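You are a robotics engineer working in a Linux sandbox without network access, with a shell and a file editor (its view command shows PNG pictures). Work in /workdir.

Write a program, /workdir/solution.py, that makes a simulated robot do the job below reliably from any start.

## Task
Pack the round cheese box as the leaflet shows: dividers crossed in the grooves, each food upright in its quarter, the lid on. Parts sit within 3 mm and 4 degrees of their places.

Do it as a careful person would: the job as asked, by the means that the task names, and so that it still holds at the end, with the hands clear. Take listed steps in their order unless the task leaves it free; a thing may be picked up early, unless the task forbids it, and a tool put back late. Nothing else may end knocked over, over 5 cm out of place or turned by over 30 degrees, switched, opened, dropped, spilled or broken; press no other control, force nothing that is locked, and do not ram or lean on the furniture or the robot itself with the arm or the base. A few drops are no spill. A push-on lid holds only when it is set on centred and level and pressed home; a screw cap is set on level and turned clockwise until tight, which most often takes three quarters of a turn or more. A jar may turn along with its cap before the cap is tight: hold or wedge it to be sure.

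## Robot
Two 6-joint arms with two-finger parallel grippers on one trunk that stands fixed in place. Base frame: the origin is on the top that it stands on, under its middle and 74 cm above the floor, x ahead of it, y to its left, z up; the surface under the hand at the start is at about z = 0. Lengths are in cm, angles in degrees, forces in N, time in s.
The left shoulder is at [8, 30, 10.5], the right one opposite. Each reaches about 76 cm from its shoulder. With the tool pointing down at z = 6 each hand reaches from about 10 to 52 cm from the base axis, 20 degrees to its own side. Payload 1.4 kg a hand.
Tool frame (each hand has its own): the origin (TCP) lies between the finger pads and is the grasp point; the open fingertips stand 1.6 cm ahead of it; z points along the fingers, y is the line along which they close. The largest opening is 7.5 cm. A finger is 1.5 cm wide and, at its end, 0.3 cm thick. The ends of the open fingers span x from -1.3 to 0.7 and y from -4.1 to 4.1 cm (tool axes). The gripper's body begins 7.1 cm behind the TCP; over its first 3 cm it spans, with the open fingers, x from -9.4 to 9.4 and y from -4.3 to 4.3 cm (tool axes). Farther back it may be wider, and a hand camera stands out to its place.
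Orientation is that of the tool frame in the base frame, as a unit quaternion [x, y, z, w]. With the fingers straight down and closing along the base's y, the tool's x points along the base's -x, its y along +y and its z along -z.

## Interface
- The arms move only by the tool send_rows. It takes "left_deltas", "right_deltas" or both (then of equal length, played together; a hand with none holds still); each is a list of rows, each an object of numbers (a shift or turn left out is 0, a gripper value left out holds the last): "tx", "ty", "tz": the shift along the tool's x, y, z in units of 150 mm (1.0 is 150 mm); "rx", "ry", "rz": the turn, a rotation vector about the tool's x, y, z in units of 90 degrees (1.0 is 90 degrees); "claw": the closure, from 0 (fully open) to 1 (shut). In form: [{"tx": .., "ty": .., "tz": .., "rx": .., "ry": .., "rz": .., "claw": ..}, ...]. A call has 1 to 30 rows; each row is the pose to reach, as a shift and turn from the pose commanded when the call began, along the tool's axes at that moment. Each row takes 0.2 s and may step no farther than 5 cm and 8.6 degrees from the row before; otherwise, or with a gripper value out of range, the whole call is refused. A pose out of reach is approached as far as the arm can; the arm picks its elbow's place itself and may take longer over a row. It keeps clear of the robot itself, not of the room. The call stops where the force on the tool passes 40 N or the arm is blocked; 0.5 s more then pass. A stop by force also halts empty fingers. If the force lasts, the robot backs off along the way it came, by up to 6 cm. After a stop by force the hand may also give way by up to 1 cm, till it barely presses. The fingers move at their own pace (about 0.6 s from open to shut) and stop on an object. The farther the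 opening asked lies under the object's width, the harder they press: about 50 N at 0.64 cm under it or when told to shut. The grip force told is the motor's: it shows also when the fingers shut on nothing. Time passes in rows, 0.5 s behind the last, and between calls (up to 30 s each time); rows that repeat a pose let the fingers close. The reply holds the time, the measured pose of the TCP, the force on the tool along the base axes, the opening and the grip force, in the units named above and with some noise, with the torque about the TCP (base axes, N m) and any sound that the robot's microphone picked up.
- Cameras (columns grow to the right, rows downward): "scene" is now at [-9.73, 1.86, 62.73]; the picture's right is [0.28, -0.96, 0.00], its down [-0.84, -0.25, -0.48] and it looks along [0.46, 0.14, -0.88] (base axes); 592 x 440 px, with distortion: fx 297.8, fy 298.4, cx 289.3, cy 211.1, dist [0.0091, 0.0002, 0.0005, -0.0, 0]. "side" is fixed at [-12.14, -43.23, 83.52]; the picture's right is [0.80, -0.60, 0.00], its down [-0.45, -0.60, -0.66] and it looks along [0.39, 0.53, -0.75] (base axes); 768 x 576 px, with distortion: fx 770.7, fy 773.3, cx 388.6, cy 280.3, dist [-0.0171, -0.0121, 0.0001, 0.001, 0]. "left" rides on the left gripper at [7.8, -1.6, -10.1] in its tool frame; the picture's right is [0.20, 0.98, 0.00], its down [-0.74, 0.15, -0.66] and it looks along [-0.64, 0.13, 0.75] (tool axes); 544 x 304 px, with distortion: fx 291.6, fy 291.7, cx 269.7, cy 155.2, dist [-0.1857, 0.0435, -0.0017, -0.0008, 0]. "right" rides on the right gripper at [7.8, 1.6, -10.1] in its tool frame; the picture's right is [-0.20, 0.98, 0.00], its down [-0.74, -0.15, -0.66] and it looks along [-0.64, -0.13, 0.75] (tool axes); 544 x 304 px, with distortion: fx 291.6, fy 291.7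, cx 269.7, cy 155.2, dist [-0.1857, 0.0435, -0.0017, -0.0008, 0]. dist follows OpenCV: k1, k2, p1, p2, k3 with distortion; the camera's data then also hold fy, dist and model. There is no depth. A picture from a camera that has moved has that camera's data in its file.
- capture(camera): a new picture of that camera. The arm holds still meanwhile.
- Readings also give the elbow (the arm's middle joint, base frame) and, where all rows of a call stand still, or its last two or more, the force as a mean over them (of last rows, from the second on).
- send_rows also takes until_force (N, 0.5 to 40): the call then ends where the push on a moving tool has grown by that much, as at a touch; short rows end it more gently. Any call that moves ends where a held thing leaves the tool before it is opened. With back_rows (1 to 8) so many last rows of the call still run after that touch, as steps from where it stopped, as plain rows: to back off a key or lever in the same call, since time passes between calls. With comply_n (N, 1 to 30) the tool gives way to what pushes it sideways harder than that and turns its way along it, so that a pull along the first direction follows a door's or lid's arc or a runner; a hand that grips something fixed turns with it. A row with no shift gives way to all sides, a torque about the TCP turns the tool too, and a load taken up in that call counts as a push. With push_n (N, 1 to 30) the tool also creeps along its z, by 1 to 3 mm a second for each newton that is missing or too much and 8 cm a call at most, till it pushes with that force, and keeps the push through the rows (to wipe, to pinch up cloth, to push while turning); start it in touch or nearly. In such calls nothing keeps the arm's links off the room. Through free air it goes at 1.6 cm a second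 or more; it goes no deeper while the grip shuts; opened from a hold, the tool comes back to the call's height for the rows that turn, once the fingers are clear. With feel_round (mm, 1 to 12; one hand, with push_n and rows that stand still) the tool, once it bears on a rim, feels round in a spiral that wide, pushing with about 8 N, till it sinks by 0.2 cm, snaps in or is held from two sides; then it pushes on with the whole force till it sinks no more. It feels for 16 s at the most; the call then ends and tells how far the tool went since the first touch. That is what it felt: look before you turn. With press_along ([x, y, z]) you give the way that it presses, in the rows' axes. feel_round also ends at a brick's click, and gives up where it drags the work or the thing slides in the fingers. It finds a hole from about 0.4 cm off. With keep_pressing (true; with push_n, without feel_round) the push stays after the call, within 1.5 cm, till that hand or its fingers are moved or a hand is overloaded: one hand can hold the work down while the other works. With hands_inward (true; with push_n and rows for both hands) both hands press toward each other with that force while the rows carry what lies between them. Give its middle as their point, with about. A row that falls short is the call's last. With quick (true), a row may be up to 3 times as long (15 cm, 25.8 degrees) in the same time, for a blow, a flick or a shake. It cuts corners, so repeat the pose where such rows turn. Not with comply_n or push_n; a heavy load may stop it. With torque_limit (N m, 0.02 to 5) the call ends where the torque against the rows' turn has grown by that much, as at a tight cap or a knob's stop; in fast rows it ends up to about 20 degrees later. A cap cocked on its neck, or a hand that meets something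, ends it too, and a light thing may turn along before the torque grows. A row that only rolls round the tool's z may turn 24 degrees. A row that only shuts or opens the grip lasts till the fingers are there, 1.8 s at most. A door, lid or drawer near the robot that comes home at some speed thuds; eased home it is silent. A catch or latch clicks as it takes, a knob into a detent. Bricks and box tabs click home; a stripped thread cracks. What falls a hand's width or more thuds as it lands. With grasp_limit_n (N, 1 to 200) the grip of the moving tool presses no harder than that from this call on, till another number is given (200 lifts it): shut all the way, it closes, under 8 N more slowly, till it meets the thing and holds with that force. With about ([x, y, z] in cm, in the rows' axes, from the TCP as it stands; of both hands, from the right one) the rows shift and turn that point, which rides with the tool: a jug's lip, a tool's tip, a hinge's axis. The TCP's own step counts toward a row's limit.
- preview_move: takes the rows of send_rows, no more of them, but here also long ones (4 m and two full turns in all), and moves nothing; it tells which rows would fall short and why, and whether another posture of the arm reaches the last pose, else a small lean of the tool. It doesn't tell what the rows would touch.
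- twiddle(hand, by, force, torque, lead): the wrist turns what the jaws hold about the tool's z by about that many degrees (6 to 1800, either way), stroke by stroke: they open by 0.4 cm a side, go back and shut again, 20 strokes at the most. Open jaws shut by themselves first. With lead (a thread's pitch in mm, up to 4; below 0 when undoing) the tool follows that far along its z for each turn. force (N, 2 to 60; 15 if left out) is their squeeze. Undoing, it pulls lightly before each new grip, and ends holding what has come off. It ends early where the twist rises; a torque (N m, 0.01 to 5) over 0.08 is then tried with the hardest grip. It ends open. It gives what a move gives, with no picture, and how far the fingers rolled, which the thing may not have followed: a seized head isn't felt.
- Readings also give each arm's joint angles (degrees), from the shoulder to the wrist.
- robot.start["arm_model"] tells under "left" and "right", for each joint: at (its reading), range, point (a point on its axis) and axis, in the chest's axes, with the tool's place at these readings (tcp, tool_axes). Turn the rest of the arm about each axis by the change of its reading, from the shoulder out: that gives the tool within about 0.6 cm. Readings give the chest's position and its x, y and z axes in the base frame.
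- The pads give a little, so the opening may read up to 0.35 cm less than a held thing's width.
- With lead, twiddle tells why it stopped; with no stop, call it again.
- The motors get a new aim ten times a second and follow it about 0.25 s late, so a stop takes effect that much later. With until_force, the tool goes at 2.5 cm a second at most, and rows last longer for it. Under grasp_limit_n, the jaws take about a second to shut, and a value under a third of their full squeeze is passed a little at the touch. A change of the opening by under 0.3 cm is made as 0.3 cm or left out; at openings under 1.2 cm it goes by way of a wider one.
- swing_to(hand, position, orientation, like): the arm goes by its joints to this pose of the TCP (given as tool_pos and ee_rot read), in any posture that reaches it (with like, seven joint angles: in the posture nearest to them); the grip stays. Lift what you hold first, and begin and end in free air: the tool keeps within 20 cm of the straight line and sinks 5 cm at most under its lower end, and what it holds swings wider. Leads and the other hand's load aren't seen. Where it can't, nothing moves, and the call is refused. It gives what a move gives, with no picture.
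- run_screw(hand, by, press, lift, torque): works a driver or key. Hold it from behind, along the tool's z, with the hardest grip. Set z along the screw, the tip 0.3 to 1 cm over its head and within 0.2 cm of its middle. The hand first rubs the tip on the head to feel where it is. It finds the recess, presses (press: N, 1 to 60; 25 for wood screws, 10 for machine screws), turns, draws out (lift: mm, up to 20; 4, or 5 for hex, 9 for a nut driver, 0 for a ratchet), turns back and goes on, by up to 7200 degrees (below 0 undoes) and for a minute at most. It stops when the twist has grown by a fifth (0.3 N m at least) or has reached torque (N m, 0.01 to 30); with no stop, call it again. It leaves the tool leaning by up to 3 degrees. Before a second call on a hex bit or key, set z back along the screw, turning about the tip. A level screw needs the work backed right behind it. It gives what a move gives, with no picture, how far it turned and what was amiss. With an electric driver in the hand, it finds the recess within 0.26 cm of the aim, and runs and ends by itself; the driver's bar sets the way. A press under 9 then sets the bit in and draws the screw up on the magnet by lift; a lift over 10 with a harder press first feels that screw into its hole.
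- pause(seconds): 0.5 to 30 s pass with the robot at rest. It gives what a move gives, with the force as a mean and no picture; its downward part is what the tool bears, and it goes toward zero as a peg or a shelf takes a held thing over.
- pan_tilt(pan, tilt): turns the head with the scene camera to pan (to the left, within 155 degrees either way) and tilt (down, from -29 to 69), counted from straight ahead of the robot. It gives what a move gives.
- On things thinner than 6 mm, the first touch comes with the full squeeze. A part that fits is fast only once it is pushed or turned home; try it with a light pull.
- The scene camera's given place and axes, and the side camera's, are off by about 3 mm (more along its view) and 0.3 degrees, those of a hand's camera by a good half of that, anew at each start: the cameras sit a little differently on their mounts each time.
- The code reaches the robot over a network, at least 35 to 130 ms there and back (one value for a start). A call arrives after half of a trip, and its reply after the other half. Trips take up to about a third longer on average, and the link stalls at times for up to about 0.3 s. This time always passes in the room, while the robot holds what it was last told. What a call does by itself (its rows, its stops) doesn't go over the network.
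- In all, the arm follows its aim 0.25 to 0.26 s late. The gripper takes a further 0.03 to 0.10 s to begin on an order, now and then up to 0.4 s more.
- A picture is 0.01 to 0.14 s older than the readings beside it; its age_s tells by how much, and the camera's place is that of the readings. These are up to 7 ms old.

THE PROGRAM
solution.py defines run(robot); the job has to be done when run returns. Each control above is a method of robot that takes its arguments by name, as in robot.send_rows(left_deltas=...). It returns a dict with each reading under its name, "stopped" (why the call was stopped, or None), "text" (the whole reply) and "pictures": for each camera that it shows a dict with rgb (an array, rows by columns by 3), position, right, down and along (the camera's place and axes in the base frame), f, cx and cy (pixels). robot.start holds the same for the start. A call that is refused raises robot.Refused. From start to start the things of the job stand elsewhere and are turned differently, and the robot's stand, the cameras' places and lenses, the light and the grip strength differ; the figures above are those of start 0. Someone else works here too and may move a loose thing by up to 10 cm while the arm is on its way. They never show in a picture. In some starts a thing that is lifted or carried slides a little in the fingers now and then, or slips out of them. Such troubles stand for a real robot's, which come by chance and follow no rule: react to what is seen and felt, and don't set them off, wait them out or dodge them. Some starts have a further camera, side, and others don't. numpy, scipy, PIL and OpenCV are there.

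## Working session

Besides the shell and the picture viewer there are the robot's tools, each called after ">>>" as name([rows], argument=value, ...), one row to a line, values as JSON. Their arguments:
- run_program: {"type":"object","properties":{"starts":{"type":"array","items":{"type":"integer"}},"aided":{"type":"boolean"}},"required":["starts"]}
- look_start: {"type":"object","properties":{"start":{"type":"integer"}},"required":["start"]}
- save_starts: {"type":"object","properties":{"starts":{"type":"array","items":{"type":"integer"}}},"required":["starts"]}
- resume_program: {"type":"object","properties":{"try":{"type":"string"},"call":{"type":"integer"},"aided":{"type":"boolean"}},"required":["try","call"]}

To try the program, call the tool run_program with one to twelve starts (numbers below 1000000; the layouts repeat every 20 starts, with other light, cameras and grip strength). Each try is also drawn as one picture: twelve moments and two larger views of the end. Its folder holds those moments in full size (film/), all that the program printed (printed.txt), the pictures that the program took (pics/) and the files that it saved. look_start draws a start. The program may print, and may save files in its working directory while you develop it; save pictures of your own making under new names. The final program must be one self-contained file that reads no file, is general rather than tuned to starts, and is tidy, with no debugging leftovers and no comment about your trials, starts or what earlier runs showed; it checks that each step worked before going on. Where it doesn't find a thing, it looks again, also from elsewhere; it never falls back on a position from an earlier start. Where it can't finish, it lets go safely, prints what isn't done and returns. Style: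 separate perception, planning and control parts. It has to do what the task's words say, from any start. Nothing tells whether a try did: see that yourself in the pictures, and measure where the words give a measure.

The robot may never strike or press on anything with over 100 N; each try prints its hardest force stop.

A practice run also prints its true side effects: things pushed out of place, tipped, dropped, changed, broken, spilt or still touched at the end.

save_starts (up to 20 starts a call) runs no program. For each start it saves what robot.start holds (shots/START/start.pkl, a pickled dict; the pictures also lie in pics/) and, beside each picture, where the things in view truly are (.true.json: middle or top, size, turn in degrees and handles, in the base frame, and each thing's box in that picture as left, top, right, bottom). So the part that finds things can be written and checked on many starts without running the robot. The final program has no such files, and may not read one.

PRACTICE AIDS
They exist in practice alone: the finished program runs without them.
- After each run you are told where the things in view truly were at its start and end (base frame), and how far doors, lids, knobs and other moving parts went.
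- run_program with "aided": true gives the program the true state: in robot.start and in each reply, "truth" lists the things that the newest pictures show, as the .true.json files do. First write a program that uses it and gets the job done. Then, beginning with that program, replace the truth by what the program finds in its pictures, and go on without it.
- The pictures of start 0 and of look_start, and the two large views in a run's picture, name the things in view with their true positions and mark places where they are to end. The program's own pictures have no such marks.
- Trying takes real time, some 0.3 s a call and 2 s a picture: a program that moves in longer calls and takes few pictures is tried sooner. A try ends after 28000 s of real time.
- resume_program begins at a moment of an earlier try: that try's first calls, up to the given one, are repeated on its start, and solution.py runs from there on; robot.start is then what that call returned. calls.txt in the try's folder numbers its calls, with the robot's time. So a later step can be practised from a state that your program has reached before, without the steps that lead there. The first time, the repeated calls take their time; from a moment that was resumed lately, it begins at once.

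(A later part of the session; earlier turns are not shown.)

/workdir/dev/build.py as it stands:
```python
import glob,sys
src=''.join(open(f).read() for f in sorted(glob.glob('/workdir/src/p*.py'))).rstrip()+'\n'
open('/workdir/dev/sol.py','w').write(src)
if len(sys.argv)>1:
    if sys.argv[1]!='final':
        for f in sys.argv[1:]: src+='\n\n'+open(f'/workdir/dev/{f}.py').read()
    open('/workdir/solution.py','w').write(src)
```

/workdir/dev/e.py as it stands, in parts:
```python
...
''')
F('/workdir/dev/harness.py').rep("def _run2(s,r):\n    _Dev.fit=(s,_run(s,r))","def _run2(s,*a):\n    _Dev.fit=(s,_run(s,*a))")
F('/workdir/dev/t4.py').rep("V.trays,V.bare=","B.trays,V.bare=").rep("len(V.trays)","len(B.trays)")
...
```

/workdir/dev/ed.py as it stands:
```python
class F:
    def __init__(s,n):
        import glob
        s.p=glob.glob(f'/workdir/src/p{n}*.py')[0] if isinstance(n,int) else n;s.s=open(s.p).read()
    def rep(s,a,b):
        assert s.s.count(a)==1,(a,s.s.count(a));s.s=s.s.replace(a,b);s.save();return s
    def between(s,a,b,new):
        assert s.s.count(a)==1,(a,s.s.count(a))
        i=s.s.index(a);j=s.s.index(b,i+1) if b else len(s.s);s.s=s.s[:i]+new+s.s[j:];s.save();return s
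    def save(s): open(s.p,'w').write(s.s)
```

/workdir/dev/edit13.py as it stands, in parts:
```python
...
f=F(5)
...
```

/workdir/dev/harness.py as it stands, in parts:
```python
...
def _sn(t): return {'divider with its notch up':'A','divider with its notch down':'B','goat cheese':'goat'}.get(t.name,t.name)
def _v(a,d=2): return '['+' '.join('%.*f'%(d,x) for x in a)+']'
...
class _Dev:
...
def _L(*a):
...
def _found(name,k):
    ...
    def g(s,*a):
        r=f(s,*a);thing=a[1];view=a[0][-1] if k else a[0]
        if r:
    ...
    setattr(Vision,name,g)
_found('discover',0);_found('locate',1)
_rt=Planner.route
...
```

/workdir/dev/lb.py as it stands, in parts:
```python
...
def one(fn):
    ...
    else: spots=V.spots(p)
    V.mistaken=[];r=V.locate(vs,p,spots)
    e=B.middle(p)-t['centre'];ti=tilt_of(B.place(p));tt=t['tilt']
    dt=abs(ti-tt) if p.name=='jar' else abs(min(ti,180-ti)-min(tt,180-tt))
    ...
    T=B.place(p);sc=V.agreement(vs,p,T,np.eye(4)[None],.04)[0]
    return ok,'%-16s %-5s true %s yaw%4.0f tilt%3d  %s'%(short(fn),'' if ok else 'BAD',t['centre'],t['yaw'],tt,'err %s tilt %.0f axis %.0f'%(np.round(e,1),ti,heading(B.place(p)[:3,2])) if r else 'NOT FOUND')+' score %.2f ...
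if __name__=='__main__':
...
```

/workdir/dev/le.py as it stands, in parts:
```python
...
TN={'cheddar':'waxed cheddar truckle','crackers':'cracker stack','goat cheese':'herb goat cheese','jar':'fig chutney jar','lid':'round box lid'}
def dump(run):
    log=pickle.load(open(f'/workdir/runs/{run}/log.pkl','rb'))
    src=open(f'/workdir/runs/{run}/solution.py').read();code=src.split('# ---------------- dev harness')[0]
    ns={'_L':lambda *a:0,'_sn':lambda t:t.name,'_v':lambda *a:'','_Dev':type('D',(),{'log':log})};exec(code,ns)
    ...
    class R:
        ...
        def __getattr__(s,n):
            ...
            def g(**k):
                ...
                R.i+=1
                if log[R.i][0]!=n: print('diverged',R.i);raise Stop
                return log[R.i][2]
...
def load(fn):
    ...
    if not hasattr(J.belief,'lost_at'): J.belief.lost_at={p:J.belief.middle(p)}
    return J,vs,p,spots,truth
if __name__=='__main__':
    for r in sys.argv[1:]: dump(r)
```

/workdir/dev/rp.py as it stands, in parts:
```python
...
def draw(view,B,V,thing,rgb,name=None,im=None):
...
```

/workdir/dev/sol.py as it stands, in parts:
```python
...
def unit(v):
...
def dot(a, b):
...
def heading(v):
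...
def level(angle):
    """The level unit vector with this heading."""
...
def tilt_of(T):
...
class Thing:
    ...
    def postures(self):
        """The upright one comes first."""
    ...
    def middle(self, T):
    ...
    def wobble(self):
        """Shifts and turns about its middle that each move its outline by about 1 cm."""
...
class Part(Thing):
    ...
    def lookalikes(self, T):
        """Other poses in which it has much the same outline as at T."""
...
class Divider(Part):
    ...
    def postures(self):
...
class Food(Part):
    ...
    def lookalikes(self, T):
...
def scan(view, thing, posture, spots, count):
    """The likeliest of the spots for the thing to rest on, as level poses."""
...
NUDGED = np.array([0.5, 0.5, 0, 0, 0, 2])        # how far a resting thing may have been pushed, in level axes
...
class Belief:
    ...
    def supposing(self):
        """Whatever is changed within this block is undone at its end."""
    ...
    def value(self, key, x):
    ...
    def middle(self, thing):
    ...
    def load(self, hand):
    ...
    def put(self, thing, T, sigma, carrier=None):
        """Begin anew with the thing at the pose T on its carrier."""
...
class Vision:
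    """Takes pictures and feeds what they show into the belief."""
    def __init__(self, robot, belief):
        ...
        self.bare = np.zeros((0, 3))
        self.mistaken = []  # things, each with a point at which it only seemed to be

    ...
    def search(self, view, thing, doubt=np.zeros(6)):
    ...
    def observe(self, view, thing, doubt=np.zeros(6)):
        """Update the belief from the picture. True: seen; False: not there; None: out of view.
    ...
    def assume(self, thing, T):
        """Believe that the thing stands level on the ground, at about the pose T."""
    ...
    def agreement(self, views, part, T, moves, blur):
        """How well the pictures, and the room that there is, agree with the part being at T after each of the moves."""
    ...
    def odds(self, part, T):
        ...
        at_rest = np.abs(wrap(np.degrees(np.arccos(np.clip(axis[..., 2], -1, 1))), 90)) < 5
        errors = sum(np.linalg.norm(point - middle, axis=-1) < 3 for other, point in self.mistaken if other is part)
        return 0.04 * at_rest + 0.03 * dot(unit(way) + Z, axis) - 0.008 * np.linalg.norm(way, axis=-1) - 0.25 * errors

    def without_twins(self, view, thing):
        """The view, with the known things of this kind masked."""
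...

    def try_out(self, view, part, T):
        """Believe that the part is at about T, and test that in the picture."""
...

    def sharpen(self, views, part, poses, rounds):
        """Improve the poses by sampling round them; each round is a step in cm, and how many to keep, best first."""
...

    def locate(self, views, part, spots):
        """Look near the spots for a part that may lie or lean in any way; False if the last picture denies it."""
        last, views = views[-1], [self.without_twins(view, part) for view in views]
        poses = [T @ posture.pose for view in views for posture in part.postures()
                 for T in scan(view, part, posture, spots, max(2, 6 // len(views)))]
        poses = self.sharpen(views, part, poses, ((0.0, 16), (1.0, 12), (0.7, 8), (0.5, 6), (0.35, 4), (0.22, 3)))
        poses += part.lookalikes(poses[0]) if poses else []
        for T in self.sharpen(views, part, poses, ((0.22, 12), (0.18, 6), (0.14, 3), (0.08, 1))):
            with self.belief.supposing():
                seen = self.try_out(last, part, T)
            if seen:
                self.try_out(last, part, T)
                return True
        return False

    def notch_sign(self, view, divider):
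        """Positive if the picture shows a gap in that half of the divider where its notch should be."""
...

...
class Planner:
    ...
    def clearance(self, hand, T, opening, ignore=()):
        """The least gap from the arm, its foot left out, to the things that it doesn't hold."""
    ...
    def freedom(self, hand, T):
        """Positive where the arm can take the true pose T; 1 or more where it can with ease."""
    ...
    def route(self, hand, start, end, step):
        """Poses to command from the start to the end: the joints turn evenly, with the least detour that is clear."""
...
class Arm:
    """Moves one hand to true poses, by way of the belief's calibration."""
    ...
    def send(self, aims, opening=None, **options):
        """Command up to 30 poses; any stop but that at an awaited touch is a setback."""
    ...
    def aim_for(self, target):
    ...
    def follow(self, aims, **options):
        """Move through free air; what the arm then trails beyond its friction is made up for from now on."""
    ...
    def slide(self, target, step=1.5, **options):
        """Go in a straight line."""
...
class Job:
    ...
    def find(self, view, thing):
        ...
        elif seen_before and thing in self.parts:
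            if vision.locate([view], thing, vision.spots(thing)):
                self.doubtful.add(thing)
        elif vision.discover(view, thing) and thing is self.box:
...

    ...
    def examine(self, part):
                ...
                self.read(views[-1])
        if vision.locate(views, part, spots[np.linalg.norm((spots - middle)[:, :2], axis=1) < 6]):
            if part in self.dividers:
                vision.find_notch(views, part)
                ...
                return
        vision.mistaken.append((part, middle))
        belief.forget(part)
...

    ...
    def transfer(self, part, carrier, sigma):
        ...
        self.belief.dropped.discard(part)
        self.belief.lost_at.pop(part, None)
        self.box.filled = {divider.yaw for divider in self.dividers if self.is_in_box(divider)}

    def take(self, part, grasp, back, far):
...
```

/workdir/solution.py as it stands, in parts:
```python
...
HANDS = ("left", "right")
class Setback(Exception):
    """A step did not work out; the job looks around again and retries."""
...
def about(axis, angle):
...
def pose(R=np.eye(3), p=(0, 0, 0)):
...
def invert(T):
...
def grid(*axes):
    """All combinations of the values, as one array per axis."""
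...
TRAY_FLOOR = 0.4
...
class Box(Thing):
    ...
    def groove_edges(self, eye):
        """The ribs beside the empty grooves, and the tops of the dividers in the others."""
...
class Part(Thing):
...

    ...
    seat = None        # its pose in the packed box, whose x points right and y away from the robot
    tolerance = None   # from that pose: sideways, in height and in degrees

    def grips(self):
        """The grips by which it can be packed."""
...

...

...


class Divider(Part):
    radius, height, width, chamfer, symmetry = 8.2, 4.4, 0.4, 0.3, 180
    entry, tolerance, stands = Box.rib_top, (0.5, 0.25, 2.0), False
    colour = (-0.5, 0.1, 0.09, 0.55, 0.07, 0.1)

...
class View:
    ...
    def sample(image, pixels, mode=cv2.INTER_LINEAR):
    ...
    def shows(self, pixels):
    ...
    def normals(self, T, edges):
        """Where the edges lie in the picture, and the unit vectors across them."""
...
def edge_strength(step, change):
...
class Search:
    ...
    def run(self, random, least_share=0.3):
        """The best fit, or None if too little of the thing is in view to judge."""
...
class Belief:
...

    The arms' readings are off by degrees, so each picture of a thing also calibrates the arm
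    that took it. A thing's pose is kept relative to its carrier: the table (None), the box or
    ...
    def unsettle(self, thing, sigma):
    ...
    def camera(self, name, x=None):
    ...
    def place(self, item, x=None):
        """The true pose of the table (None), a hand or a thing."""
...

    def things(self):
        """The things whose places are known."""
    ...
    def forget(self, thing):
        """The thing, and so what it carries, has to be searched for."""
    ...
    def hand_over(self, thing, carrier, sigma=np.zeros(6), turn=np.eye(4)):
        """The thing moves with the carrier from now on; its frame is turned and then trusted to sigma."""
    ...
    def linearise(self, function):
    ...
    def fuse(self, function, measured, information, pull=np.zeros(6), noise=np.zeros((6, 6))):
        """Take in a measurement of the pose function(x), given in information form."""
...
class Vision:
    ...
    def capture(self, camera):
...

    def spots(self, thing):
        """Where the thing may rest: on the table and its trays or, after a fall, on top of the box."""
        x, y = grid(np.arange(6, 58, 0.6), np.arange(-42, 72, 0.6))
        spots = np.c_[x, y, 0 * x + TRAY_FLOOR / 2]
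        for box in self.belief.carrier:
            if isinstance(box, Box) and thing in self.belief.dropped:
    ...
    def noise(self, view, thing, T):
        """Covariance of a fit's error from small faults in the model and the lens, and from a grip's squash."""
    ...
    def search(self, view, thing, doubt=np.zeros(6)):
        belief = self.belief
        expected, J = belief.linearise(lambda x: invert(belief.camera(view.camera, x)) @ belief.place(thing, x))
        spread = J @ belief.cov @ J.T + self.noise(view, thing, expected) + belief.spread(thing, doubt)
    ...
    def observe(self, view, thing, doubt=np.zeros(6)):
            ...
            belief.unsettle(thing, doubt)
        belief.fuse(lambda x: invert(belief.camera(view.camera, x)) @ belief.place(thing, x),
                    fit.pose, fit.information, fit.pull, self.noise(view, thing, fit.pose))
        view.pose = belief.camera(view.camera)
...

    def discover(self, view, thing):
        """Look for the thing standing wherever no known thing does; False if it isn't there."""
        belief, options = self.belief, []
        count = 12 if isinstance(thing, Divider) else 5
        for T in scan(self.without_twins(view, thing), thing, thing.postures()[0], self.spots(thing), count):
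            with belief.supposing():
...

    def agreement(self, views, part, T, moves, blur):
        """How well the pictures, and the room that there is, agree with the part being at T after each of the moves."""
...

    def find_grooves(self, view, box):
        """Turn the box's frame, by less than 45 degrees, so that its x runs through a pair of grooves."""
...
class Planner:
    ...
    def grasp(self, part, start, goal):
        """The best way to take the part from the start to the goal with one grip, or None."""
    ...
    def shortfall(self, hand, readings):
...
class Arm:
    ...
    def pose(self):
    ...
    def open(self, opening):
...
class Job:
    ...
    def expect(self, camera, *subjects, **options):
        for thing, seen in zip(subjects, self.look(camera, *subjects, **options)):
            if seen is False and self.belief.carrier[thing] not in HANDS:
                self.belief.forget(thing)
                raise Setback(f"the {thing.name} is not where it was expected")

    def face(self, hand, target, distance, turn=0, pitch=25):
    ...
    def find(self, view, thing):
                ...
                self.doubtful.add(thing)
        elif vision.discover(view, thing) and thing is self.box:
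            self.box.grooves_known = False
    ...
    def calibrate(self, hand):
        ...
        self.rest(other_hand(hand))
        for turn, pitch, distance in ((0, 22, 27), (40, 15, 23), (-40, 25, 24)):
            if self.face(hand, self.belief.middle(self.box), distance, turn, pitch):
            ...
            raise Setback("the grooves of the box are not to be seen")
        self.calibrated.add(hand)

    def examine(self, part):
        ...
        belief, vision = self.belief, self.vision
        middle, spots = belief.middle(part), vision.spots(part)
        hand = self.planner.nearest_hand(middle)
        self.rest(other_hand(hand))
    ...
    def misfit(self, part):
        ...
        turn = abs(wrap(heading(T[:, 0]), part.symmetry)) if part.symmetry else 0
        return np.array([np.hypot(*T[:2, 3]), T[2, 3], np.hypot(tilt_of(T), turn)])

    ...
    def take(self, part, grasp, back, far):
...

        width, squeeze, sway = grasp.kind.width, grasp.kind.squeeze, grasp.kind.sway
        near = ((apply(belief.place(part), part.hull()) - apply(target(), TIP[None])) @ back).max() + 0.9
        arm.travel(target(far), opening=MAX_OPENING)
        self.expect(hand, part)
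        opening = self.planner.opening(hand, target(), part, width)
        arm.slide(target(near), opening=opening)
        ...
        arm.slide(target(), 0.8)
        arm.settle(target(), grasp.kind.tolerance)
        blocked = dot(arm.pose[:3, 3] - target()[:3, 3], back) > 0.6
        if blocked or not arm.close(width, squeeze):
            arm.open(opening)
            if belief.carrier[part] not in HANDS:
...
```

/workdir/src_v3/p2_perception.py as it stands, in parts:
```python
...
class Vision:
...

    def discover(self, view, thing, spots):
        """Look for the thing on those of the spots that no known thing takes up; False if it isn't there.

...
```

View /workdir/dev/m0.png

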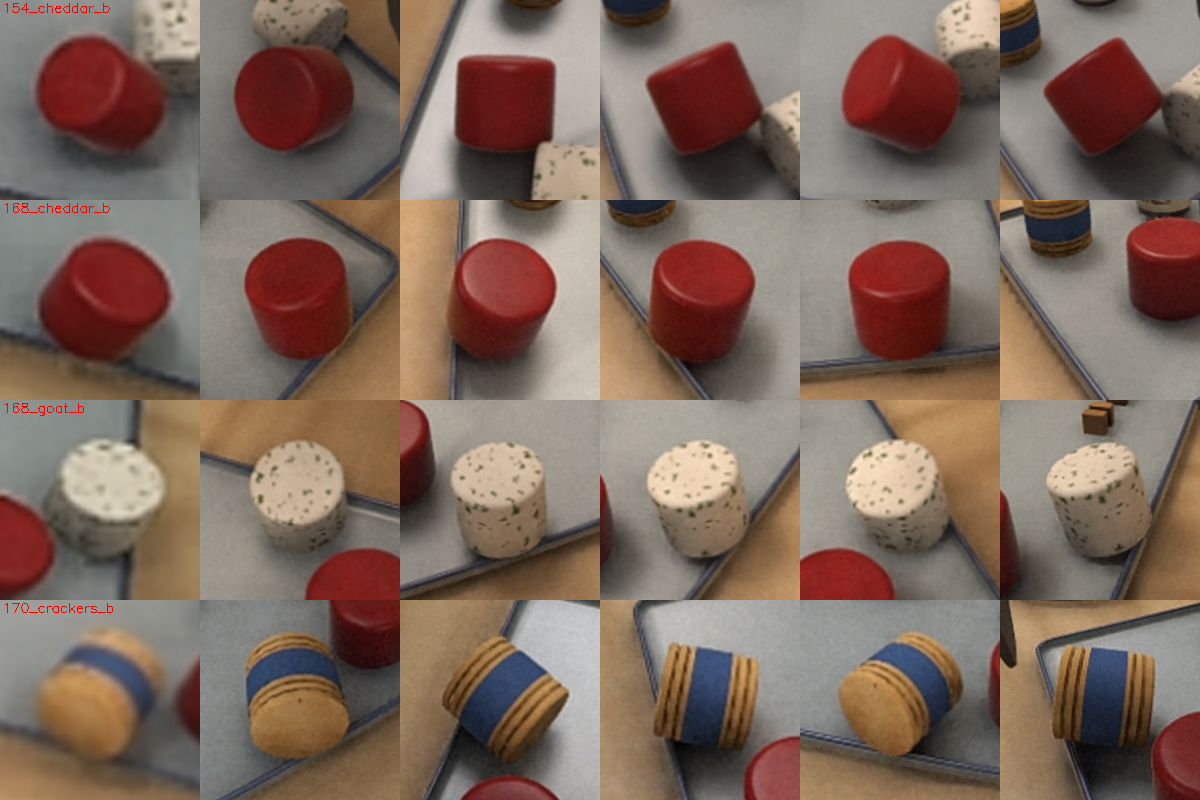

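```bash
cd /workdir/dev; python - <<'E'
from ed import F
p=F(2)
p.between("    def try_out(self, view, part, T):","    def sharpen",'''    def adopt(self, view, part, T):
        """Believe that the part is at about T, if the picture bears that out."""
        def try_out():
            if isinstance(part, Food) and tilt_of(T) < 6 and T[2, 3] < 1:
                self.assume(part, T)
            else:
                self.belief.put(part, T, 0.3 * part.wobble())
            return self.observe(view, part, NUDGED / 10)

        with self.belief.supposing():
            seen = try_out()
        return seen and try_out()

''')
p.between("    def locate(self, views, part, spots):","    def notch_sign",'''    def locate(self, views, part, spots):
        """The pose of a part that may lie or lean in any way near the spots; None if nothing there is like it."""
        views = [self.without_twins(view, part) for view in views]
        poses = [T @ posture.pose for view in views for posture in part.postures()
                 for T in scan(view, part, posture, spots, max(2, 6 // len(views)))]
        if not poses:
            return None
        poses = self.sharpen(views, part, poses, ((0.0, 16), (1.0, 12), (0.7, 8), (0.5, 6), (0.35, 4), (0.22, 3)))
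        poses += part.lookalikes(poses[0])
        best, = self.sharpen(views, part, poses, ((0.3, 16), (0.2, 8), (0.14, 3), (0.08, 1)))
        return best if self.agreement(views, part, best, np.eye(4), 0.04) > 1 else None

''')
p.rep("        errors = sum(np.linalg.norm(point - middle, axis=-1) < 3 for other, point in self.mistaken if other is part)\n        return 0.04 * at_rest + 0.03 * dot(unit(way) + Z, axis) - 0.008 * np.linalg.norm(way, axis=-1) - 0.25 * errors",
"        errors = sum(weight * (np.linalg.norm(point - middle, axis=-1) < 3)\n                     for other, point, weight in self.mistaken if other is part)\n        return 0.03 * (at_rest + dot(unit(way) + Z, axis)) - 0.008 * np.linalg.norm(way, axis=-1) - errors")
p.rep("# things, each with a point at which it only seemed to be","# things, each with a point at which it only seemed to be, and how much that counts")
j=F(5)
j.rep('''            if vision.locate([view], thing, vision.spots(thing)):
''','''            T = vision.locate([view], thing, vision.spots(thing))
            if T is not None and vision.adopt(view, thing, T):
''')
j.rep('''        if vision.locate(views, part, spots[np.linalg.norm((spots - middle)[:, :2], axis=1) < 6]):
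''','''        T = vision.locate(views, part, spots[np.linalg.norm((spots - middle)[:, :2], axis=1) < 6])
        if T is not None and vision.adopt(views[-1], part, T):
''')
j.rep("vision.mistaken.append((part, middle))","vision.mistaken.append((part, middle, 0.25 if T is None else 0.07))")
b=F('lb.py')
b.rep("r=V.locate(vs,p,spots)","T=V.locate(vs,p,spots);r=T is not None and V.adopt(vs[-1],p,T)")
b.rep("else 'NOT FOUND')","else 'DENIED' if T0 is not None else 'NOT FOUND')")
b.rep("    e=B.middle(p)-t['centre']","    T0=T;e=B.middle(p)-t['centre']")
h=F('harness.py')
h.rep("r=f(s,*a);thing=a[1];view=a[0][-1] if k else a[0]","r=f(s,*a);thing=a[1];view=a[0]")
h.rep("_found('locate',1)","""_found('adopt',0)
_lo=Vision.locate
def _lo2(s,views,part,spots):
    T=_lo(s,views,part,spots)
    _L('  LOCATE',_sn(part),T is not None and _v(part.middle(T))+_v(T[:3,2])+' %.2f'%s.agreement(views,part,T,np.eye(4),.04));return T
Vision.locate=_lo2""")
E
cat > ld.py <<'E'
"non-food episodes"
import le,glob,sol,numpy as np
from sol import *
from multiprocessing import Pool
def one(fn):
    J,vs,p,spots,t=le.load(fn);V=J.vision
    if isinstance(p,Food): return
    V.mistaken=[(a,b,.25) for a,b in V.mistaken]
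    ag=Vision.agreement;last=[0]
    def a2(s,*a): last[0]=ag(s,*a);return last[0]
    Vision.agreement=a2;T=V.locate(vs,p,spots);Vision.agreement=ag
    return '%s %s %d %.2f %s'%(fn[8:-4],p.name[-4:],len(vs),last[0],T is not None and (np.round(p.middle(T),1).tolist(),np.round(T[:3,2],1).tolist(),V.adopt(vs[-1],p,T)))
print('\n'.join(filter(None,Pool(2).map(one,sorted(glob.glob('/tmp/le/*.pkl'))))))
E
python build.py; export OMP_NUM_THREADS=1 OPENBLAS_NUM_THREADS=1; python lb.py b all | grep -E "BAD|of|tilt ?[1-7]. "|cut -c1-130;  python lb.py a; python ld.py;  grep -h "LOCATE [AB]" ../runs/020_start108/dev.txt ../runs/021_start111/dev.txt | cut -c1-60 | sed 's/^ *//'
```

```text
154_cheddar_b          true [21.1, -15.6, 3.1] yaw -97 tilt 49  err [0.3 0.1 0. ] tilt 131 axis -81 score 1.60 4.6s
168_cheddar_b          true [20.9, -21.7, 2.6] yaw-119 tilt 11  err [ 0.2 -0.1 -0.3] tilt 0 axis 6 score 1.59 4.3s
168_goat_b             true [29.7, -26.2, 2.5] yaw-104 tilt 12  err [ 0.1 -0.   0. ] tilt 12 axis 88 score 1.56 4.8s
170_crackers_b         true [21.5, -13.8, 2.9] yaw 126 tilt 79  err [ 0.3 -0.   0.1] tilt 79 axis 151 score 1.55 4.7s
179_03           BAD   true [31.9, 3.6, 2.5] yaw -65 tilt 91  NOT FOUND score 0.75 5.3s
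179_05           BAD   true [31.9, 3.6, 2.5] yaw -65 tilt 91  err [11.7 11.5  0.2] tilt 48 axis 5 score 0.84 5.6s
179_15           BAD   true [31.9, 3.6, 2.5] yaw -65 tilt 91  DENIED score 0.75 5.3s
179_17           BAD   true [31.9, 3.6, 2.5] yaw -65 tilt 91  DENIED score 0.91 5.5s
179_19           BAD   true [31.9, 3.6, 2.5] yaw -65 tilt 91  err [-0.   0.3 -0.3] tilt 0 axis 46 score 1.07 5.6s
58 of 63
175_cheddar_a    BAD   true [33.3, -18.8, 2.6] yaw 131 tilt 91  err [-1.6  1.1  2.6] tilt 87 axis 22 score 1.60 2.1s
175_crackers_a   BAD   true [26.3, -6.6, 2.5] yaw  34 tilt 90  err [-1.3  0.4  2.2] tilt 94 axis 120 score 1.63 2.1s
176_cheddar_a    BAD   true [23.9, -20.2, 2.3] yaw-123 tilt  0  err [-1.3  1.1  2.8] tilt 3 axis -75 score 1.65 2.1s
179_00           BAD   true [31.9, 3.6, 2.5] yaw -65 tilt 91  err [-1.9 -0.3  2.3] tilt 23 axis 61 score 1.54 2.1s
47 of 51
020_start108_00 h up 1 1.65 ([31.0, 9.5, 6.7], [-0.3, 0.2, 0.9], True)
020_start108_01 h up 5 1.41 ([31.5, 9.3, 5.9], [-0.1, 0.2, 1.0], True)
020_start108_02 down 1 1.61 ([40.3, -12.4, 2.6], [-0.1, 0.0, 1.0], True)
020_start108_03 down 5 1.57 ([41.2, -12.8, 2.0], [0.8, -0.2, -0.5], True)
020_start108_04 down 1 1.63 ([39.3, -19.4, 2.1], [-0.8, 0.5, -0.0], True)
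020_start108_07 down 5 1.62 ([40.3, -19.8, 1.1], [-0.9, 0.5, 0.1], True)
021_start111_00 h up 1 1.63 ([34.9, -10.9, 2.8], [-0.5, -0.1, 0.9], True)
021_start111_01 h up 5 1.48 ([37.1, -10.8, 2.1], [1.0, 0.0, -0.0], True)
021_start111_02 h up 1 1.56 ([34.6, -9.5, 3.0], [-0.5, -0.1, 0.8], True)
021_start111_03 h up 5 1.48 ([37.1, -10.7, 2.2], [1.0, 0.0, -0.0], True)
021_start111_04 h up 1 1.64 ([34.6, -10.6, 2.7], [-0.5, 0.0, 0.9], True)
021_start111_05 h up 5 1.48 ([36.8, -10.8, 2.1], [1.0, 0.0, -0.0], True)
021_start111_06 h up 1 1.57 ([34.7, -11.2, 2.7], [-0.9, -0.2, 0.4], True)
021_start111_07 h up 5 1.48 ([36.8, -10.7, 2.0], [1.0, 0.0, -0.0], True)
021_start111_08 h up 1 1.58 ([33.5, -10.6, 4.2], [-0.9, -0.2, 0.4], True)
021_start111_09 h up 5 1.45 ([36.9, -10.7, 2.3], [1.0, 0.0, 0.0], True)
021_start111_10 h up 1 1.54 ([35.2, -10.7, 1.8], [-0.9, -0.0, 0.4], True)
021_start111_11 h up 5 1.50 ([36.6, -10.7, 2.1], [1.0, 0.0, -0.0], True)
021_start111_12 h up 1 1.52 ([34.7, -11.1, 2.7], [-1.0, -0.3, 0.1], True)
021_start111_13 h up 5 1.40 ([36.6, -10.7, 2.7], [-1.0, -0.1, 0.1], True)
021_start111_14 h up 1 1.63 ([33.4, -10.1, 3.5], [-0.5, 0.0, 0.9], True)
021_start111_15 h up 5 1.48 ([36.5, -10.6, 2.4], [1.0, 0.0, 0.0], True)
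021_start111_16 h up 1 1.58 ([34.7, -10.5, 2.0], [-0.9, -0.1, 0.4], True)
021_start111_17 h up 5 1.51 ([36.4, -10.5, 2.3], [1.0, 0.0, -0.1], True)
021_start111_18 h up 1 1.64 ([33.6, -10.2, 2.8], [-0.5, 0.0, 0.9], True)
021_start111_19 h up 5 1.45 ([36.4, -10.6, 2.6], [0.9, 0.0, 0.3], True)
021_start111_20 h up 1 1.65 ([42.2, -11.0, 3.9], [-0.8, -0.1, 0.6], True)
021_start111_24 h up 5 1.40 ([43.1, -10.4, 2.6], [0.0, 0.0, 1.0], True)
024_start174_04 lid 1 1.20 ([27.6, 39.9, 2.4], [0.0, 0.0, 1.0], True)
024_start174_05 lid 5 1.49 ([27.4, 39.8, 2.6], [0.0, -0.0, 1.0], True)
LOCATE A [30.04 9.48 7.85][-0.10 -0.02 1.00] est [0.43 -
LOCATE A [31.56 9.67 6.62][-0.09 0.12 0.99] est [0.52 
LOCATE B [41.46 -12.62 1.84][-0.80 0.29 0.52] est [24.25
LOCATE B [41.18 -12.76 2.00][0.83 -0.17 -0.52] est [24
LOCATE B [39.38 -19.44 1.55][-0.68 0.44 -0.58] est [30.5
LOCATE B [40.30 -19.92 1.06][-0.86 0.51 0.04] est [31.
LOCATE A [35.23 -10.85 2.45][-0.60 0.04 0.80] est [27.30
LOCATE A [37.42 -10.85 2.05][1.00 0.04 -0.09] est [27.
LOCATE A [37.28 -10.76 2.09][-0.99 -0.03 0.13] est [27.0
LOCATE A [37.09 -10.79 2.23][0.99 0.05 -0.10] est [27.
LOCATE A [35.04 -10.42 2.38][-0.59 -0.03 0.81] est [26.8
LOCATE A [37.09 -10.77 2.15][1.00 0.03 -0.09] est [27.
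LOCATE A [35.28 -10.50 1.97][-0.60 0.04 0.80] est [26.90
LOCATE A [37.00 -10.69 2.20][1.00 0.03 -0.09] est [26.
LOCATE A [36.93 -10.65 2.81][-0.90 -0.16 0.40] est [26.8
LOCATE A [36.84 -10.81 2.28][0.99 0.04 -0.09] est [27.
LOCATE A [37.28 -10.82 1.44][-0.99 -0.04 0.13] est [27.0
LOCATE A [36.77 -10.71 2.22][0.99 0.04 -0.09] est [26.
LOCATE A [35.19 -10.62 1.65][-0.59 -0.03 0.81] est [26.9
LOCATE A [36.66 -10.64 2.34][0.99 0.04 -0.10] est [26.
LOCATE A [34.25 -10.38 2.47][-0.59 0.01 0.80] est [26.80
LOCATE A [36.73 -10.60 2.28][1.00 0.04 -0.09] est [26.
LOCATE A [36.03 -10.36 2.60][0.13 0.00 0.99] est [26.65 
LOCATE A [36.57 -10.55 2.33][1.00 0.04 -0.09] est [26.
LOCATE A [33.93 -10.07 2.73][-0.58 -0.10 0.81] est [26.5
LOCATE A [35.97 -10.57 1.91][0.86 0.04 0.51] est [26.8
LOCATE A [43.38 -10.90 1.40][-0.67 0.03 0.75] est [26.68
LOCATE A [43.13 -10.57 2.51][0.03 -0.00 1.00] est [26.
```

```bash
cd /workdir/dev; python - <<'E'
from ed import F
m=F(1)
m.rep("    tolerance = None   # from that pose: sideways, in height and in degrees\n","    tolerance = None   # from that pose: sideways, in height and in degrees\n    lean = (1, 1)      # how much a lean towards its x and its y counts\n")
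m.rep('''    entry, tolerance, stands = Box.rib_top, (0.5, 0.25, 2.0), False
''','''    entry, tolerance, lean, stands = Box.rib_top, (0.5, 0.25, 2.0), (1, 0.35), False
''')
p=F(2)
p.rep("0.04) > 1 else None","0.04) > 1.1 else None")
p.rep('''    def spots(self, thing):
        """Where the thing may rest: on the table and its trays or, after a fall, on top of the box."""
        x, y = grid(np.arange(6, 58, 0.6), np.arange(-42, 72, 0.6))
        spots = np.c_[x, y, 0 * x + TRAY_FLOOR / 2]
''','''    def spots(self, thing, near=np.zeros(3), within=np.inf):
        """Where the thing may rest: on the table and its trays or, after a fall, on top of the box."""
        x, y = grid(np.arange(4, 60, 0.6), np.arange(-42, 72, 0.6))
        spots = np.c_[x, y, 0 * x + TRAY_FLOOR / 2][np.hypot(x - near[0], y - near[1]) < within]
''')
p.rep('''    def discover(self, view, thing):
        """Look for the thing standing wherever no known thing does; False if it isn't there."""''','''    def discover(self, view, thing, spots):
        """Look for the thing standing on any of the spots where no known thing does; False if it isn't there."""''')
p.rep("thing.postures()[0], self.spots(thing), count):","thing.postures()[0], spots, count):")
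p.rep('''    def agreement(self, views''','''    def intrudes(self, view, food, point):
        """Whether the picture shows the food standing near the point instead of at its own place."""
        before = self.belief.middle(food)
        with self.belief.supposing():
            return (not self.observe(view, food) and self.discover(view, food, self.spots(food, point, 9))
                    and np.linalg.norm(self.belief.middle(food) - before) > 1)

    def agreement(self, views''')
p.between("    def find_grooves(self, view, box):",None,'''    def find_grooves(self, view, box, doubt):
        """Take in how the box is turned, which is known to doubt degrees; False if the picture doesn't tell.

        Every angle is tried, since a fit from a roughly known camera may take a rib for its neighbour.
        """
        belief, box.grooves_known = self.belief, False
        if not self.observe(view, box, NUDGED):
            return False
        T = invert(view.pose) @ belief.place(box)
        options = []
        for yaw in np.arange(-45, 45, 0.5):
            turned = T @ pose(about(Z, yaw))
            edges = box.groove_edges(invert(turned)[:3, 3])
            pixels, normal = view.normals(turned, edges)
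            step = view.sample(view.tone, pixels + 1.5 * normal) - view.sample(view.tone, pixels - 1.5 * normal)
            options.append(((np.clip(edge_strength(step, edges[:, 9:]), -0.3, 0.3) * view.shows(pixels)).sum(), yaw))
        support, yaw = max(options)
        if support > np.median(options, 0)[0] + 4:
            belief.unsettle(box, np.r_[0, 0, 0, 0, 0, doubt])
            belief.fuse(belief.seen_by(view.camera, box), T @ pose(about(Z, yaw)), np.diag([0, 0, 0, 0, 0, 1.0]))
            belief.hand_over(box, None)
            box.grooves_known = True
        return box.grooves_known

''')
p.rep("        expected, J = belief.linearise(lambda x: invert(belief.camera(view.camera, x)) @ belief.place(thing, x))","        expected, J = belief.linearise(belief.seen_by(view.camera, thing))")
p.rep('''        belief.fuse(lambda x: invert(belief.camera(view.camera, x)) @ belief.place(thing, x),
                    fit.pose, fit.information, fit.pull, self.noise(view, thing, fit.pose))''','''        belief.fuse(belief.seen_by(view.camera, thing), fit.pose, fit.information, fit.pull,
                    self.noise(view, thing, fit.pose))''')
p.rep('''    def things(self):''','''    def seen_by(self, camera, thing):
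        """The thing's pose in the camera's frame, as a function of x."""
        return lambda x: invert(self.camera(camera, x)) @ self.place(thing, x)

    def things(self):''')
p.rep("        self.mistaken = []  # things, each with a point at which it only seemed to be, and how much that counts","        self.tried = {}  # for each lost part, the points at which it seemed to be, and how much each now counts against")
p.rep('''        errors = sum(weight * (np.linalg.norm(point - middle, axis=-1) < 3)
                     for other, point, weight in self.mistaken if other is part)
''','''        errors = sum(weight * (np.linalg.norm(point - middle, axis=-1) < 3) for point, weight in self.tried.get(part, ()))
''')
j=F(5)
j.rep('''        for thing, seen in zip(subjects, self.look(camera, *subjects, **options)):
            if seen is False and self.belief.carrier[thing] not in HANDS:
                self.belief.forget(thing)
                raise Setback(f"the {thing.name} is not where it was expected")
''','''        """Take a picture, which must not deny any of the subjects."""
        view = self.vision.capture(camera)
        for thing, seen in zip(subjects, self.read(view, *subjects, **options)):
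            if seen is False and self.belief.carrier[thing] not in HANDS:
                self.belief.forget(thing)
                raise Setback(f"the {thing.name} is not where it was expected")
        return view

    def check_room(self, view, point):
        """Make sure that no food has been moved to where the fingers are going."""
        for food in self.foods:
            if self.belief.carrier[food] is None and food not in self.doubtful and self.vision.intrudes(view, food, point):
                self.belief.forget(food)
                raise Setback(f"the {food.name} has been moved")
''')
j.rep("elif vision.discover(view, thing) and thing is self.box:","elif vision.discover(view, thing, vision.spots(thing)) and thing is self.box:")
j.between("        for turn, pitch, distance in ((0, 22, 27)","        self.calibrated.add(hand)",'''        aligned, doubt = False, 0 if self.calibrated else 45
        for turn, pitch, distance in ((0, 22, 27), (40, 15, 23), (-40, 25, 24)):
            if self.face(hand, self.belief.middle(self.box), distance, turn, pitch):
                aligned = aligned or self.vision.find_grooves(self.vision.capture(hand), self.box, doubt)
                self.expect(hand, self.box)
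        if not aligned:
            raise Setback("the grooves of the box are not to be seen")
''')
j.rep("        middle, spots = belief.middle(part), vision.spots(part)\n","        middle = belief.middle(part)\n")
j.rep('''        T = vision.locate(views, part, spots[np.linalg.norm((spots - middle)[:, :2], axis=1) < 6])
''','''        T = vision.locate(views, part, vision.spots(part, middle, 6))
        vision.tried.setdefault(part, []).append((middle, 0.25 if T is None else 0.05))
''')
j.rep("        vision.mistaken.append((part, middle, 0.25 if T is None else 0.07))\n","")
j.rep("        self.belief.lost_at.pop(part, None)\n","        self.belief.lost_at.pop(part, None)\n        self.vision.tried.pop(part, None)\n")
j.rep('''        return np.array([np.hypot(*T[:2, 3]), T[2, 3], np.hypot(tilt_of(T), turn)])''','''        lean = np.degrees(np.arctan2(np.hypot(*T[:2, 2] * part.lean), T[2, 2]))
        return np.array([np.hypot(*T[:2, 3]), T[2, 3], np.hypot(lean, turn)])''')
j.rep('''        self.expect(hand, part)
        opening = self.planner.opening''','''        self.check_room(self.expect(hand, part), target()[:3, 3])
        opening = self.planner.opening''')
j.rep('''        arm.settle(target(), grasp.kind.tolerance)
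        blocked = dot(arm.pose[:3, 3] - target()[:3, 3], back) > 0.6
        if blocked or not arm.close(width, squeeze):
''','''        if shortfall() < 0.9:
            arm.settle(target(), grasp.kind.tolerance)
        if shortfall() > 0.6 or not arm.close(width, squeeze):
''')
j.rep('''        width, squeeze, sway = grasp.kind.width''','''        def shortfall():
            return dot(arm.pose[:3, 3] - target()[:3, 3], back)

        width, squeeze, sway = grasp.kind.width''')
l=F('le.py')
l.rep("    return J,vs,p,spots,truth","    J.vision.tried={}\n    return J,vs,p,spots,truth")
E
python build.py; awk 'length>120{print FILENAME": "FNR}' ../src/*.py
cat > hk.py <<'E'
"snapshots at the far look of take and at calibration looks: python hk.py RUN..."
import pickle,sys,copy,os,numpy as np,sol,inspect
from multiprocessing import Pool
class Stop(BaseException): pass
def dump(run):
    log=pickle.load(open(f'/workdir/runs/{run}/log.pkl','rb'))
    src=open(f'/workdir/runs/{run}/solution.py').read();code=src.split('# ---------------- dev harness')[0]
    ns={};exec(code,ns)
    class R:
        start=log[0][2];i=0
        class Refused(Exception): pass
        def __getattr__(s,n):
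            if n.startswith('__'): raise AttributeError
            def g(**k):
                if R.i+1>=len(log): raise Stop
                R.i+=1
                if log[R.i][0]!=n: print('diverged',R.i);raise Stop
                return log[R.i][2]
            return g
    ns['print']=lambda *a:0
    V=ns['Vision'];v0=V.view;f=ns['Job'].read;done=set()
    def view(s,c,p):
        v=v0(s,c,p);v.rgb=p['rgb'];return v
    V.view=view
    def snap(tag,v,part):
        J,vs,p=copy.deepcopy((job,[v],part))
        for o in [J,J.belief,J.vision,J.planner,J.box,J.leaflet,*J.parts,*J.arms.values(),*J.belief.linkages.values(),*J.belief.trays,*getattr(J.belief,'racks',[]),*vs]:
            o.__class__=getattr(sol,type(o).__name__)
            if hasattr(o,'robot'): o.robot=None
        for v in vs: v.light=v.tone=v.burnt=None
        pickle.dump((J,vs,p,None,log[R.i][2].get('truth')),open(f'/tmp/hk/{tag}_{run}_{R.i:03d}.pkl','wb'))
    def g(s,v,*sub,**k):
        who=sys._getframe(3).f_code.co_name
        if who=='calibrate' and v.camera not in done: done.add(v.camera);snap('cal',v,s.box)
        r=f(s,v,*sub,**k)
        if who=='take' and not k: snap('take',v,sub[0])
        return r
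    ns['Job'].read=g
    job=ns['Job'](R())
    try: job.run()
    except (Stop,Exception) as e: print(run,repr(e)[:80])
if __name__=='__main__': Pool(2).map(dump,sys.argv[1:],1)
E
mkdir -p /tmp/hk; export OMP_NUM_THREADS=1 OPENBLAS_NUM_THREADS=1; timeout 570 python hk.py $(cd ../runs; ls -d 024_* 023_start15[0-5]); ls /tmp/hk | wc -l
```

```text
../src/p2_perception.py: 588
../src/p5_job.py: 57
178
```

```bash
cd /workdir/dev; python - <<'E'
from ed import F
F(2).rep('''        errors = sum(weight * (np.linalg.norm(point - middle, axis=-1) < 3) for point, weight in self.tried.get(part, ()))
''','''        errors = sum(weight * (np.linalg.norm(spot - middle, axis=-1) < 3) for spot, weight in self.tried.get(part, ()))
''')
F(5).rep('''        for food in self.foods:
            if self.belief.carrier[food] is None and food not in self.doubtful and self.vision.intrudes(view, food, point):
''','''        for food in self.foods:
            stands_loose = self.belief.carrier[food] is None and food not in self.doubtful
            if stands_loose and self.vision.intrudes(view, food, point):
''')
E
python build.py; awk 'length>120{print FILENAME": "FNR}' ../src/*.py
cat > hb.py <<'E'
import le,glob,sol,numpy as np,time,sys
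from sol import *
from multiprocessing import Pool
def take(fn):
    J,(v,),p,_,t=le.load(fn);B=J.belief;t0=time.process_time()
    try: J.check_room(v,B.middle(p))
    except Setback as e: return fn[8:-4],p.name,str(e)
    return time.process_time()-t0
def cal(fn):
    J,(v,),p,_,t=le.load(fn);B=J.belief;V=J.vision
    r=V.find_grooves(v,J.box,0 if J.calibrated else 45)
    seen={}
    ob=Vision.observe
    def o2(s,view,th,*a): seen[th.name[:3]+th.name[-1]]=r=ob(s,view,th,*a);return r
    Vision.observe=o2;J.read(v,J.box);Vision.observe=ob
    tb=[x for x in t if x['name']=='round cheese box'][0]
    return '%s %s %s yaw err %.1f roll %.1f ok %d fail %s'%(fn[12:-4],v.camera[0],r,heading(B.place(J.box)[:,0])-tb['yaw'],B.value((v.camera,'offset'),None)[5],sum(s is True for s in seen.values()),[k for k,s in seen.items() if s is False])
P=Pool(2)
R=P.map(take,sorted(glob.glob('/tmp/hk/take*')))
print([r for r in R if not isinstance(r,float)],len(R),max(r for r in R if isinstance(r,float)))
print('\n'.join(P.map(cal,sorted(glob.glob('/tmp/hk/cal*')))))
E
export OMP_NUM_THREADS=1 OPENBLAS_NUM_THREADS=1; python hb.py
```

```text
[('take_024_start176_054', 'divider with its notch down', 'the jar has been moved'), ('take_024_start176_177', 'goat cheese', 'the jar has been moved'), ('take_024_start177_086', 'cheddar', 'the jar has been moved'), ('take_024_start177_113', 'crackers', 'the jar has been moved'), ('take_024_start177_140', 'goat cheese', 'the jar has been moved'), ('take_024_start179_084', 'cheddar', 'the crackers has been moved')] 143 2.4051390149999996
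023_start150_008 r True yaw err -1.4 roll 1.1 ok 1 fail []
023_start150_017 l True yaw err -0.5 roll -0.9 ok 7 fail []
023_start151_008 r True yaw err -0.4 roll -2.0 ok 1 fail []
023_start151_017 l True yaw err 0.2 roll 5.7 ok 5 fail []
023_start152_009 r True yaw err 0.1 roll -2.0 ok 1 fail []
023_start152_019 l True yaw err -0.2 roll 2.6 ok 5 fail []
023_start153_008 r True yaw err -0.2 roll -0.2 ok 2 fail []
023_start153_018 l True yaw err -0.1 roll 1.6 ok 7 fail []
023_start154_008 r True yaw err 0.7 roll -0.3 ok 1 fail []
023_start154_017 l True yaw err 0.6 roll -3.3 ok 7 fail []
023_start155_008 r True yaw err 0.2 roll -0.2 ok 1 fail []
023_start155_017 l True yaw err 0.6 roll -5.7 ok 7 fail []
024_start170_008 r True yaw err -2.5 roll 1.7 ok 1 fail []
024_start170_017 l True yaw err 0.2 roll -1.1 ok 7 fail []
024_start171_008 r True yaw err -1.0 roll -1.6 ok 1 fail []
024_start171_017 l True yaw err 0.1 roll 6.0 ok 5 fail []
024_start172_009 r True yaw err -0.9 roll -1.3 ok 1 fail []
024_start172_019 l True yaw err -1.5 roll 3.7 ok 2 fail []
024_start173_008 r True yaw err -0.2 roll -0.6 ok 2 fail []
024_start173_018 l True yaw err 0.0 roll 1.7 ok 7 fail []
024_start174_008 r True yaw err 1.0 roll -0.6 ok 1 fail []
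024_start174_017 l True yaw err 0.7 roll -3.4 ok 8 fail []
024_start175_008 r True yaw err 1.0 roll -0.5 ok 1 fail []
024_start175_017 l True yaw err 0.5 roll -5.4 ok 7 fail []
024_start176_008 r True yaw err 0.9 roll -0.5 ok 1 fail []
024_start176_017 l True yaw err 0.5 roll 0.3 ok 6 fail []
024_start177_008 r True yaw err -0.7 roll 0.2 ok 1 fail []
024_start177_017 l True yaw err 0.9 roll -0.3 ok 8 fail []
024_start178_008 r True yaw err -0.8 roll -1.2 ok 1 fail []
024_start178_018 l True yaw err -0.3 roll -0.0 ok 6 fail []
024_start179_009 r True yaw err -2.8 roll 0.6 ok 1 fail []
024_start179_019 l True yaw err -0.6 roll -0.1 ok 6 fail []
024_start180_008 r True yaw err -0.5 roll 0.7 ok 1 fail []
024_start180_017 l True yaw err -0.4 roll -0.5 ok 6 fail []
024_start181_008 r True yaw err -1.4 roll -1.8 ok 1 fail []
```

```bash
cd /workdir/dev; cat > dbg.py <<'E'
import le,sol,numpy as np,cv2,rp
from sol import *
ims=[]
for fn,name in (('take_024_start176_054','jar'),('take_024_start176_177','jar'),('take_024_start179_084','crackers'),('take_024_start177_086','jar')):
    J,(v,),p,_,t=le.load(f'/tmp/hk/{fn}.pkl');B,V=J.belief,J.vision
    f=[x for x in J.foods if x.name==name][0]
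    print(fn,np.round(B.middle(f),1),[x['centre'] for x in t if x['name']==le.TN[name]],V.observe(v,f),V.discover(v,f,V.spots(f,B.middle(p),9)),np.round(B.middle(f),1))
    fit=V.search(v,f).run(V.random);print(fit and fit[3:])
    ims.append(rp.draw(v,B,V,f,v.rgb))
cv2.imwrite('m0.png',cv2.resize(np.vstack([np.hstack(ims[:2]),np.hstack(ims[2:])]),None,fx=.75,fy=.75,interpolation=cv2.INTER_AREA))
E
python dbg.py
```

```text
take_024_start176_054 [32.5 -9.8  2.6] [[35.3, -14.5, 2.6]] False True [ 35.5 -14.5   2.5]
(88, np.float64(0.875), np.float64(0.7736860319551946))
take_024_start176_177 [32.5 -9.7  2.6] [[35.3, -14.5, 2.6]] None True [ 35.4 -14.4   2.5]
(34, np.float64(0.9705882352941176), np.float64(0.9462992871345175))
take_024_start179_084 [19.5 12.1  2.4] [[22.4, 7.6, 2.5]] None True [22.4  7.8  2.4]
(57, np.float64(0.9473684210526315), np.float64(0.9634963544196048))
take_024_start177_086 [ 34.4 -11.8   2.6] [[31.4, -17.0, 2.6]] False True [ 32.2 -16.7   2.5]
(87, np.float64(0.9239242292255506), np.float64(0.7592272819939827))
```

View /workdir/dev/m0.png

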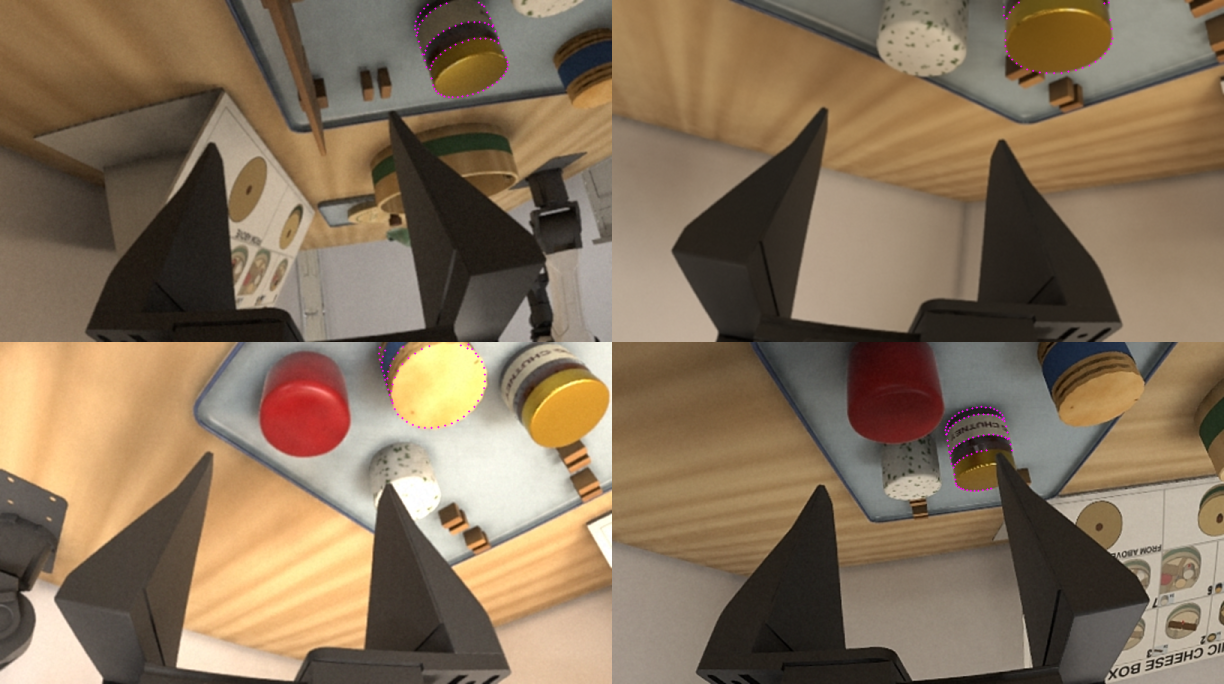

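```bash
cd /workdir/dev; cat > x11.py <<'E'
# sabotage: drop foods (mostly toppling) and the lid
def _drop(arm,part):
    B=arm.belief;_L('SABOTAGE',_sn(part),_v(B.middle(part)),_v(B.place(part)[:3,2]))
    arm.open(arm.span+.7);arm.send(arm.aim[None]);arm.send(np.array([arm.aim]*4),0)
    raise Setback('the held thing left the tool (sabotage)')
def _plan(J):
    if not hasattr(J,'_todo'):
        J._rnd=r=np.random.default_rng(int(abs(J.belief.reading['left'][0,3])*1000))
        L=J.foods+[J.lid];J._todo={L[k]:(r.choice(['tilt','tilt','tilt','carry']) if k<4 else 'carry') for k in r.permutation(5)[:3]}
    return J._todo
_li=Job.lift
def _li2(J,hand):
    _li(J,hand);B=J.belief;part=B.load(hand);arm=J.arms[hand]
    if part and _plan(J).get(part)=='tilt':
        del J._todo[part];r=J._rnd
        for _ in range(200):
            T=arm.pose;mid=B.middle(part);T=pose(p=mid+r.normal(0,(1.5,1.5,0)))@pose(about(level(r.uniform(0,360)),r.uniform(55,80)))@pose(p=-mid)@T
            if J.planner.freedom(hand,T)>.3 and J.planner.clearance(hand,T,5)>1: arm.slide(T);break
        _drop(arm,part)
Job.lift=_li2
_tr=Arm.travel
def _tr2(self,target,**o):
    J=_Dev.job;part=self.belief.load(self.hand)
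    if part and _plan(J).get(part)=='carry':
        del J._todo[part];aims=self.planner.route(self.hand,self.aim,self.aim_for(target),2.6)
        self.follow(aims[:max(1,int(len(aims)*J._rnd.uniform(.1,1)))]);_drop(self,part)
    return _tr(self,target,**o)
Arm.travel=_tr2
E
python build.py harness x11; cp -r ../src ../src_v62
```

```text
(no output)
```

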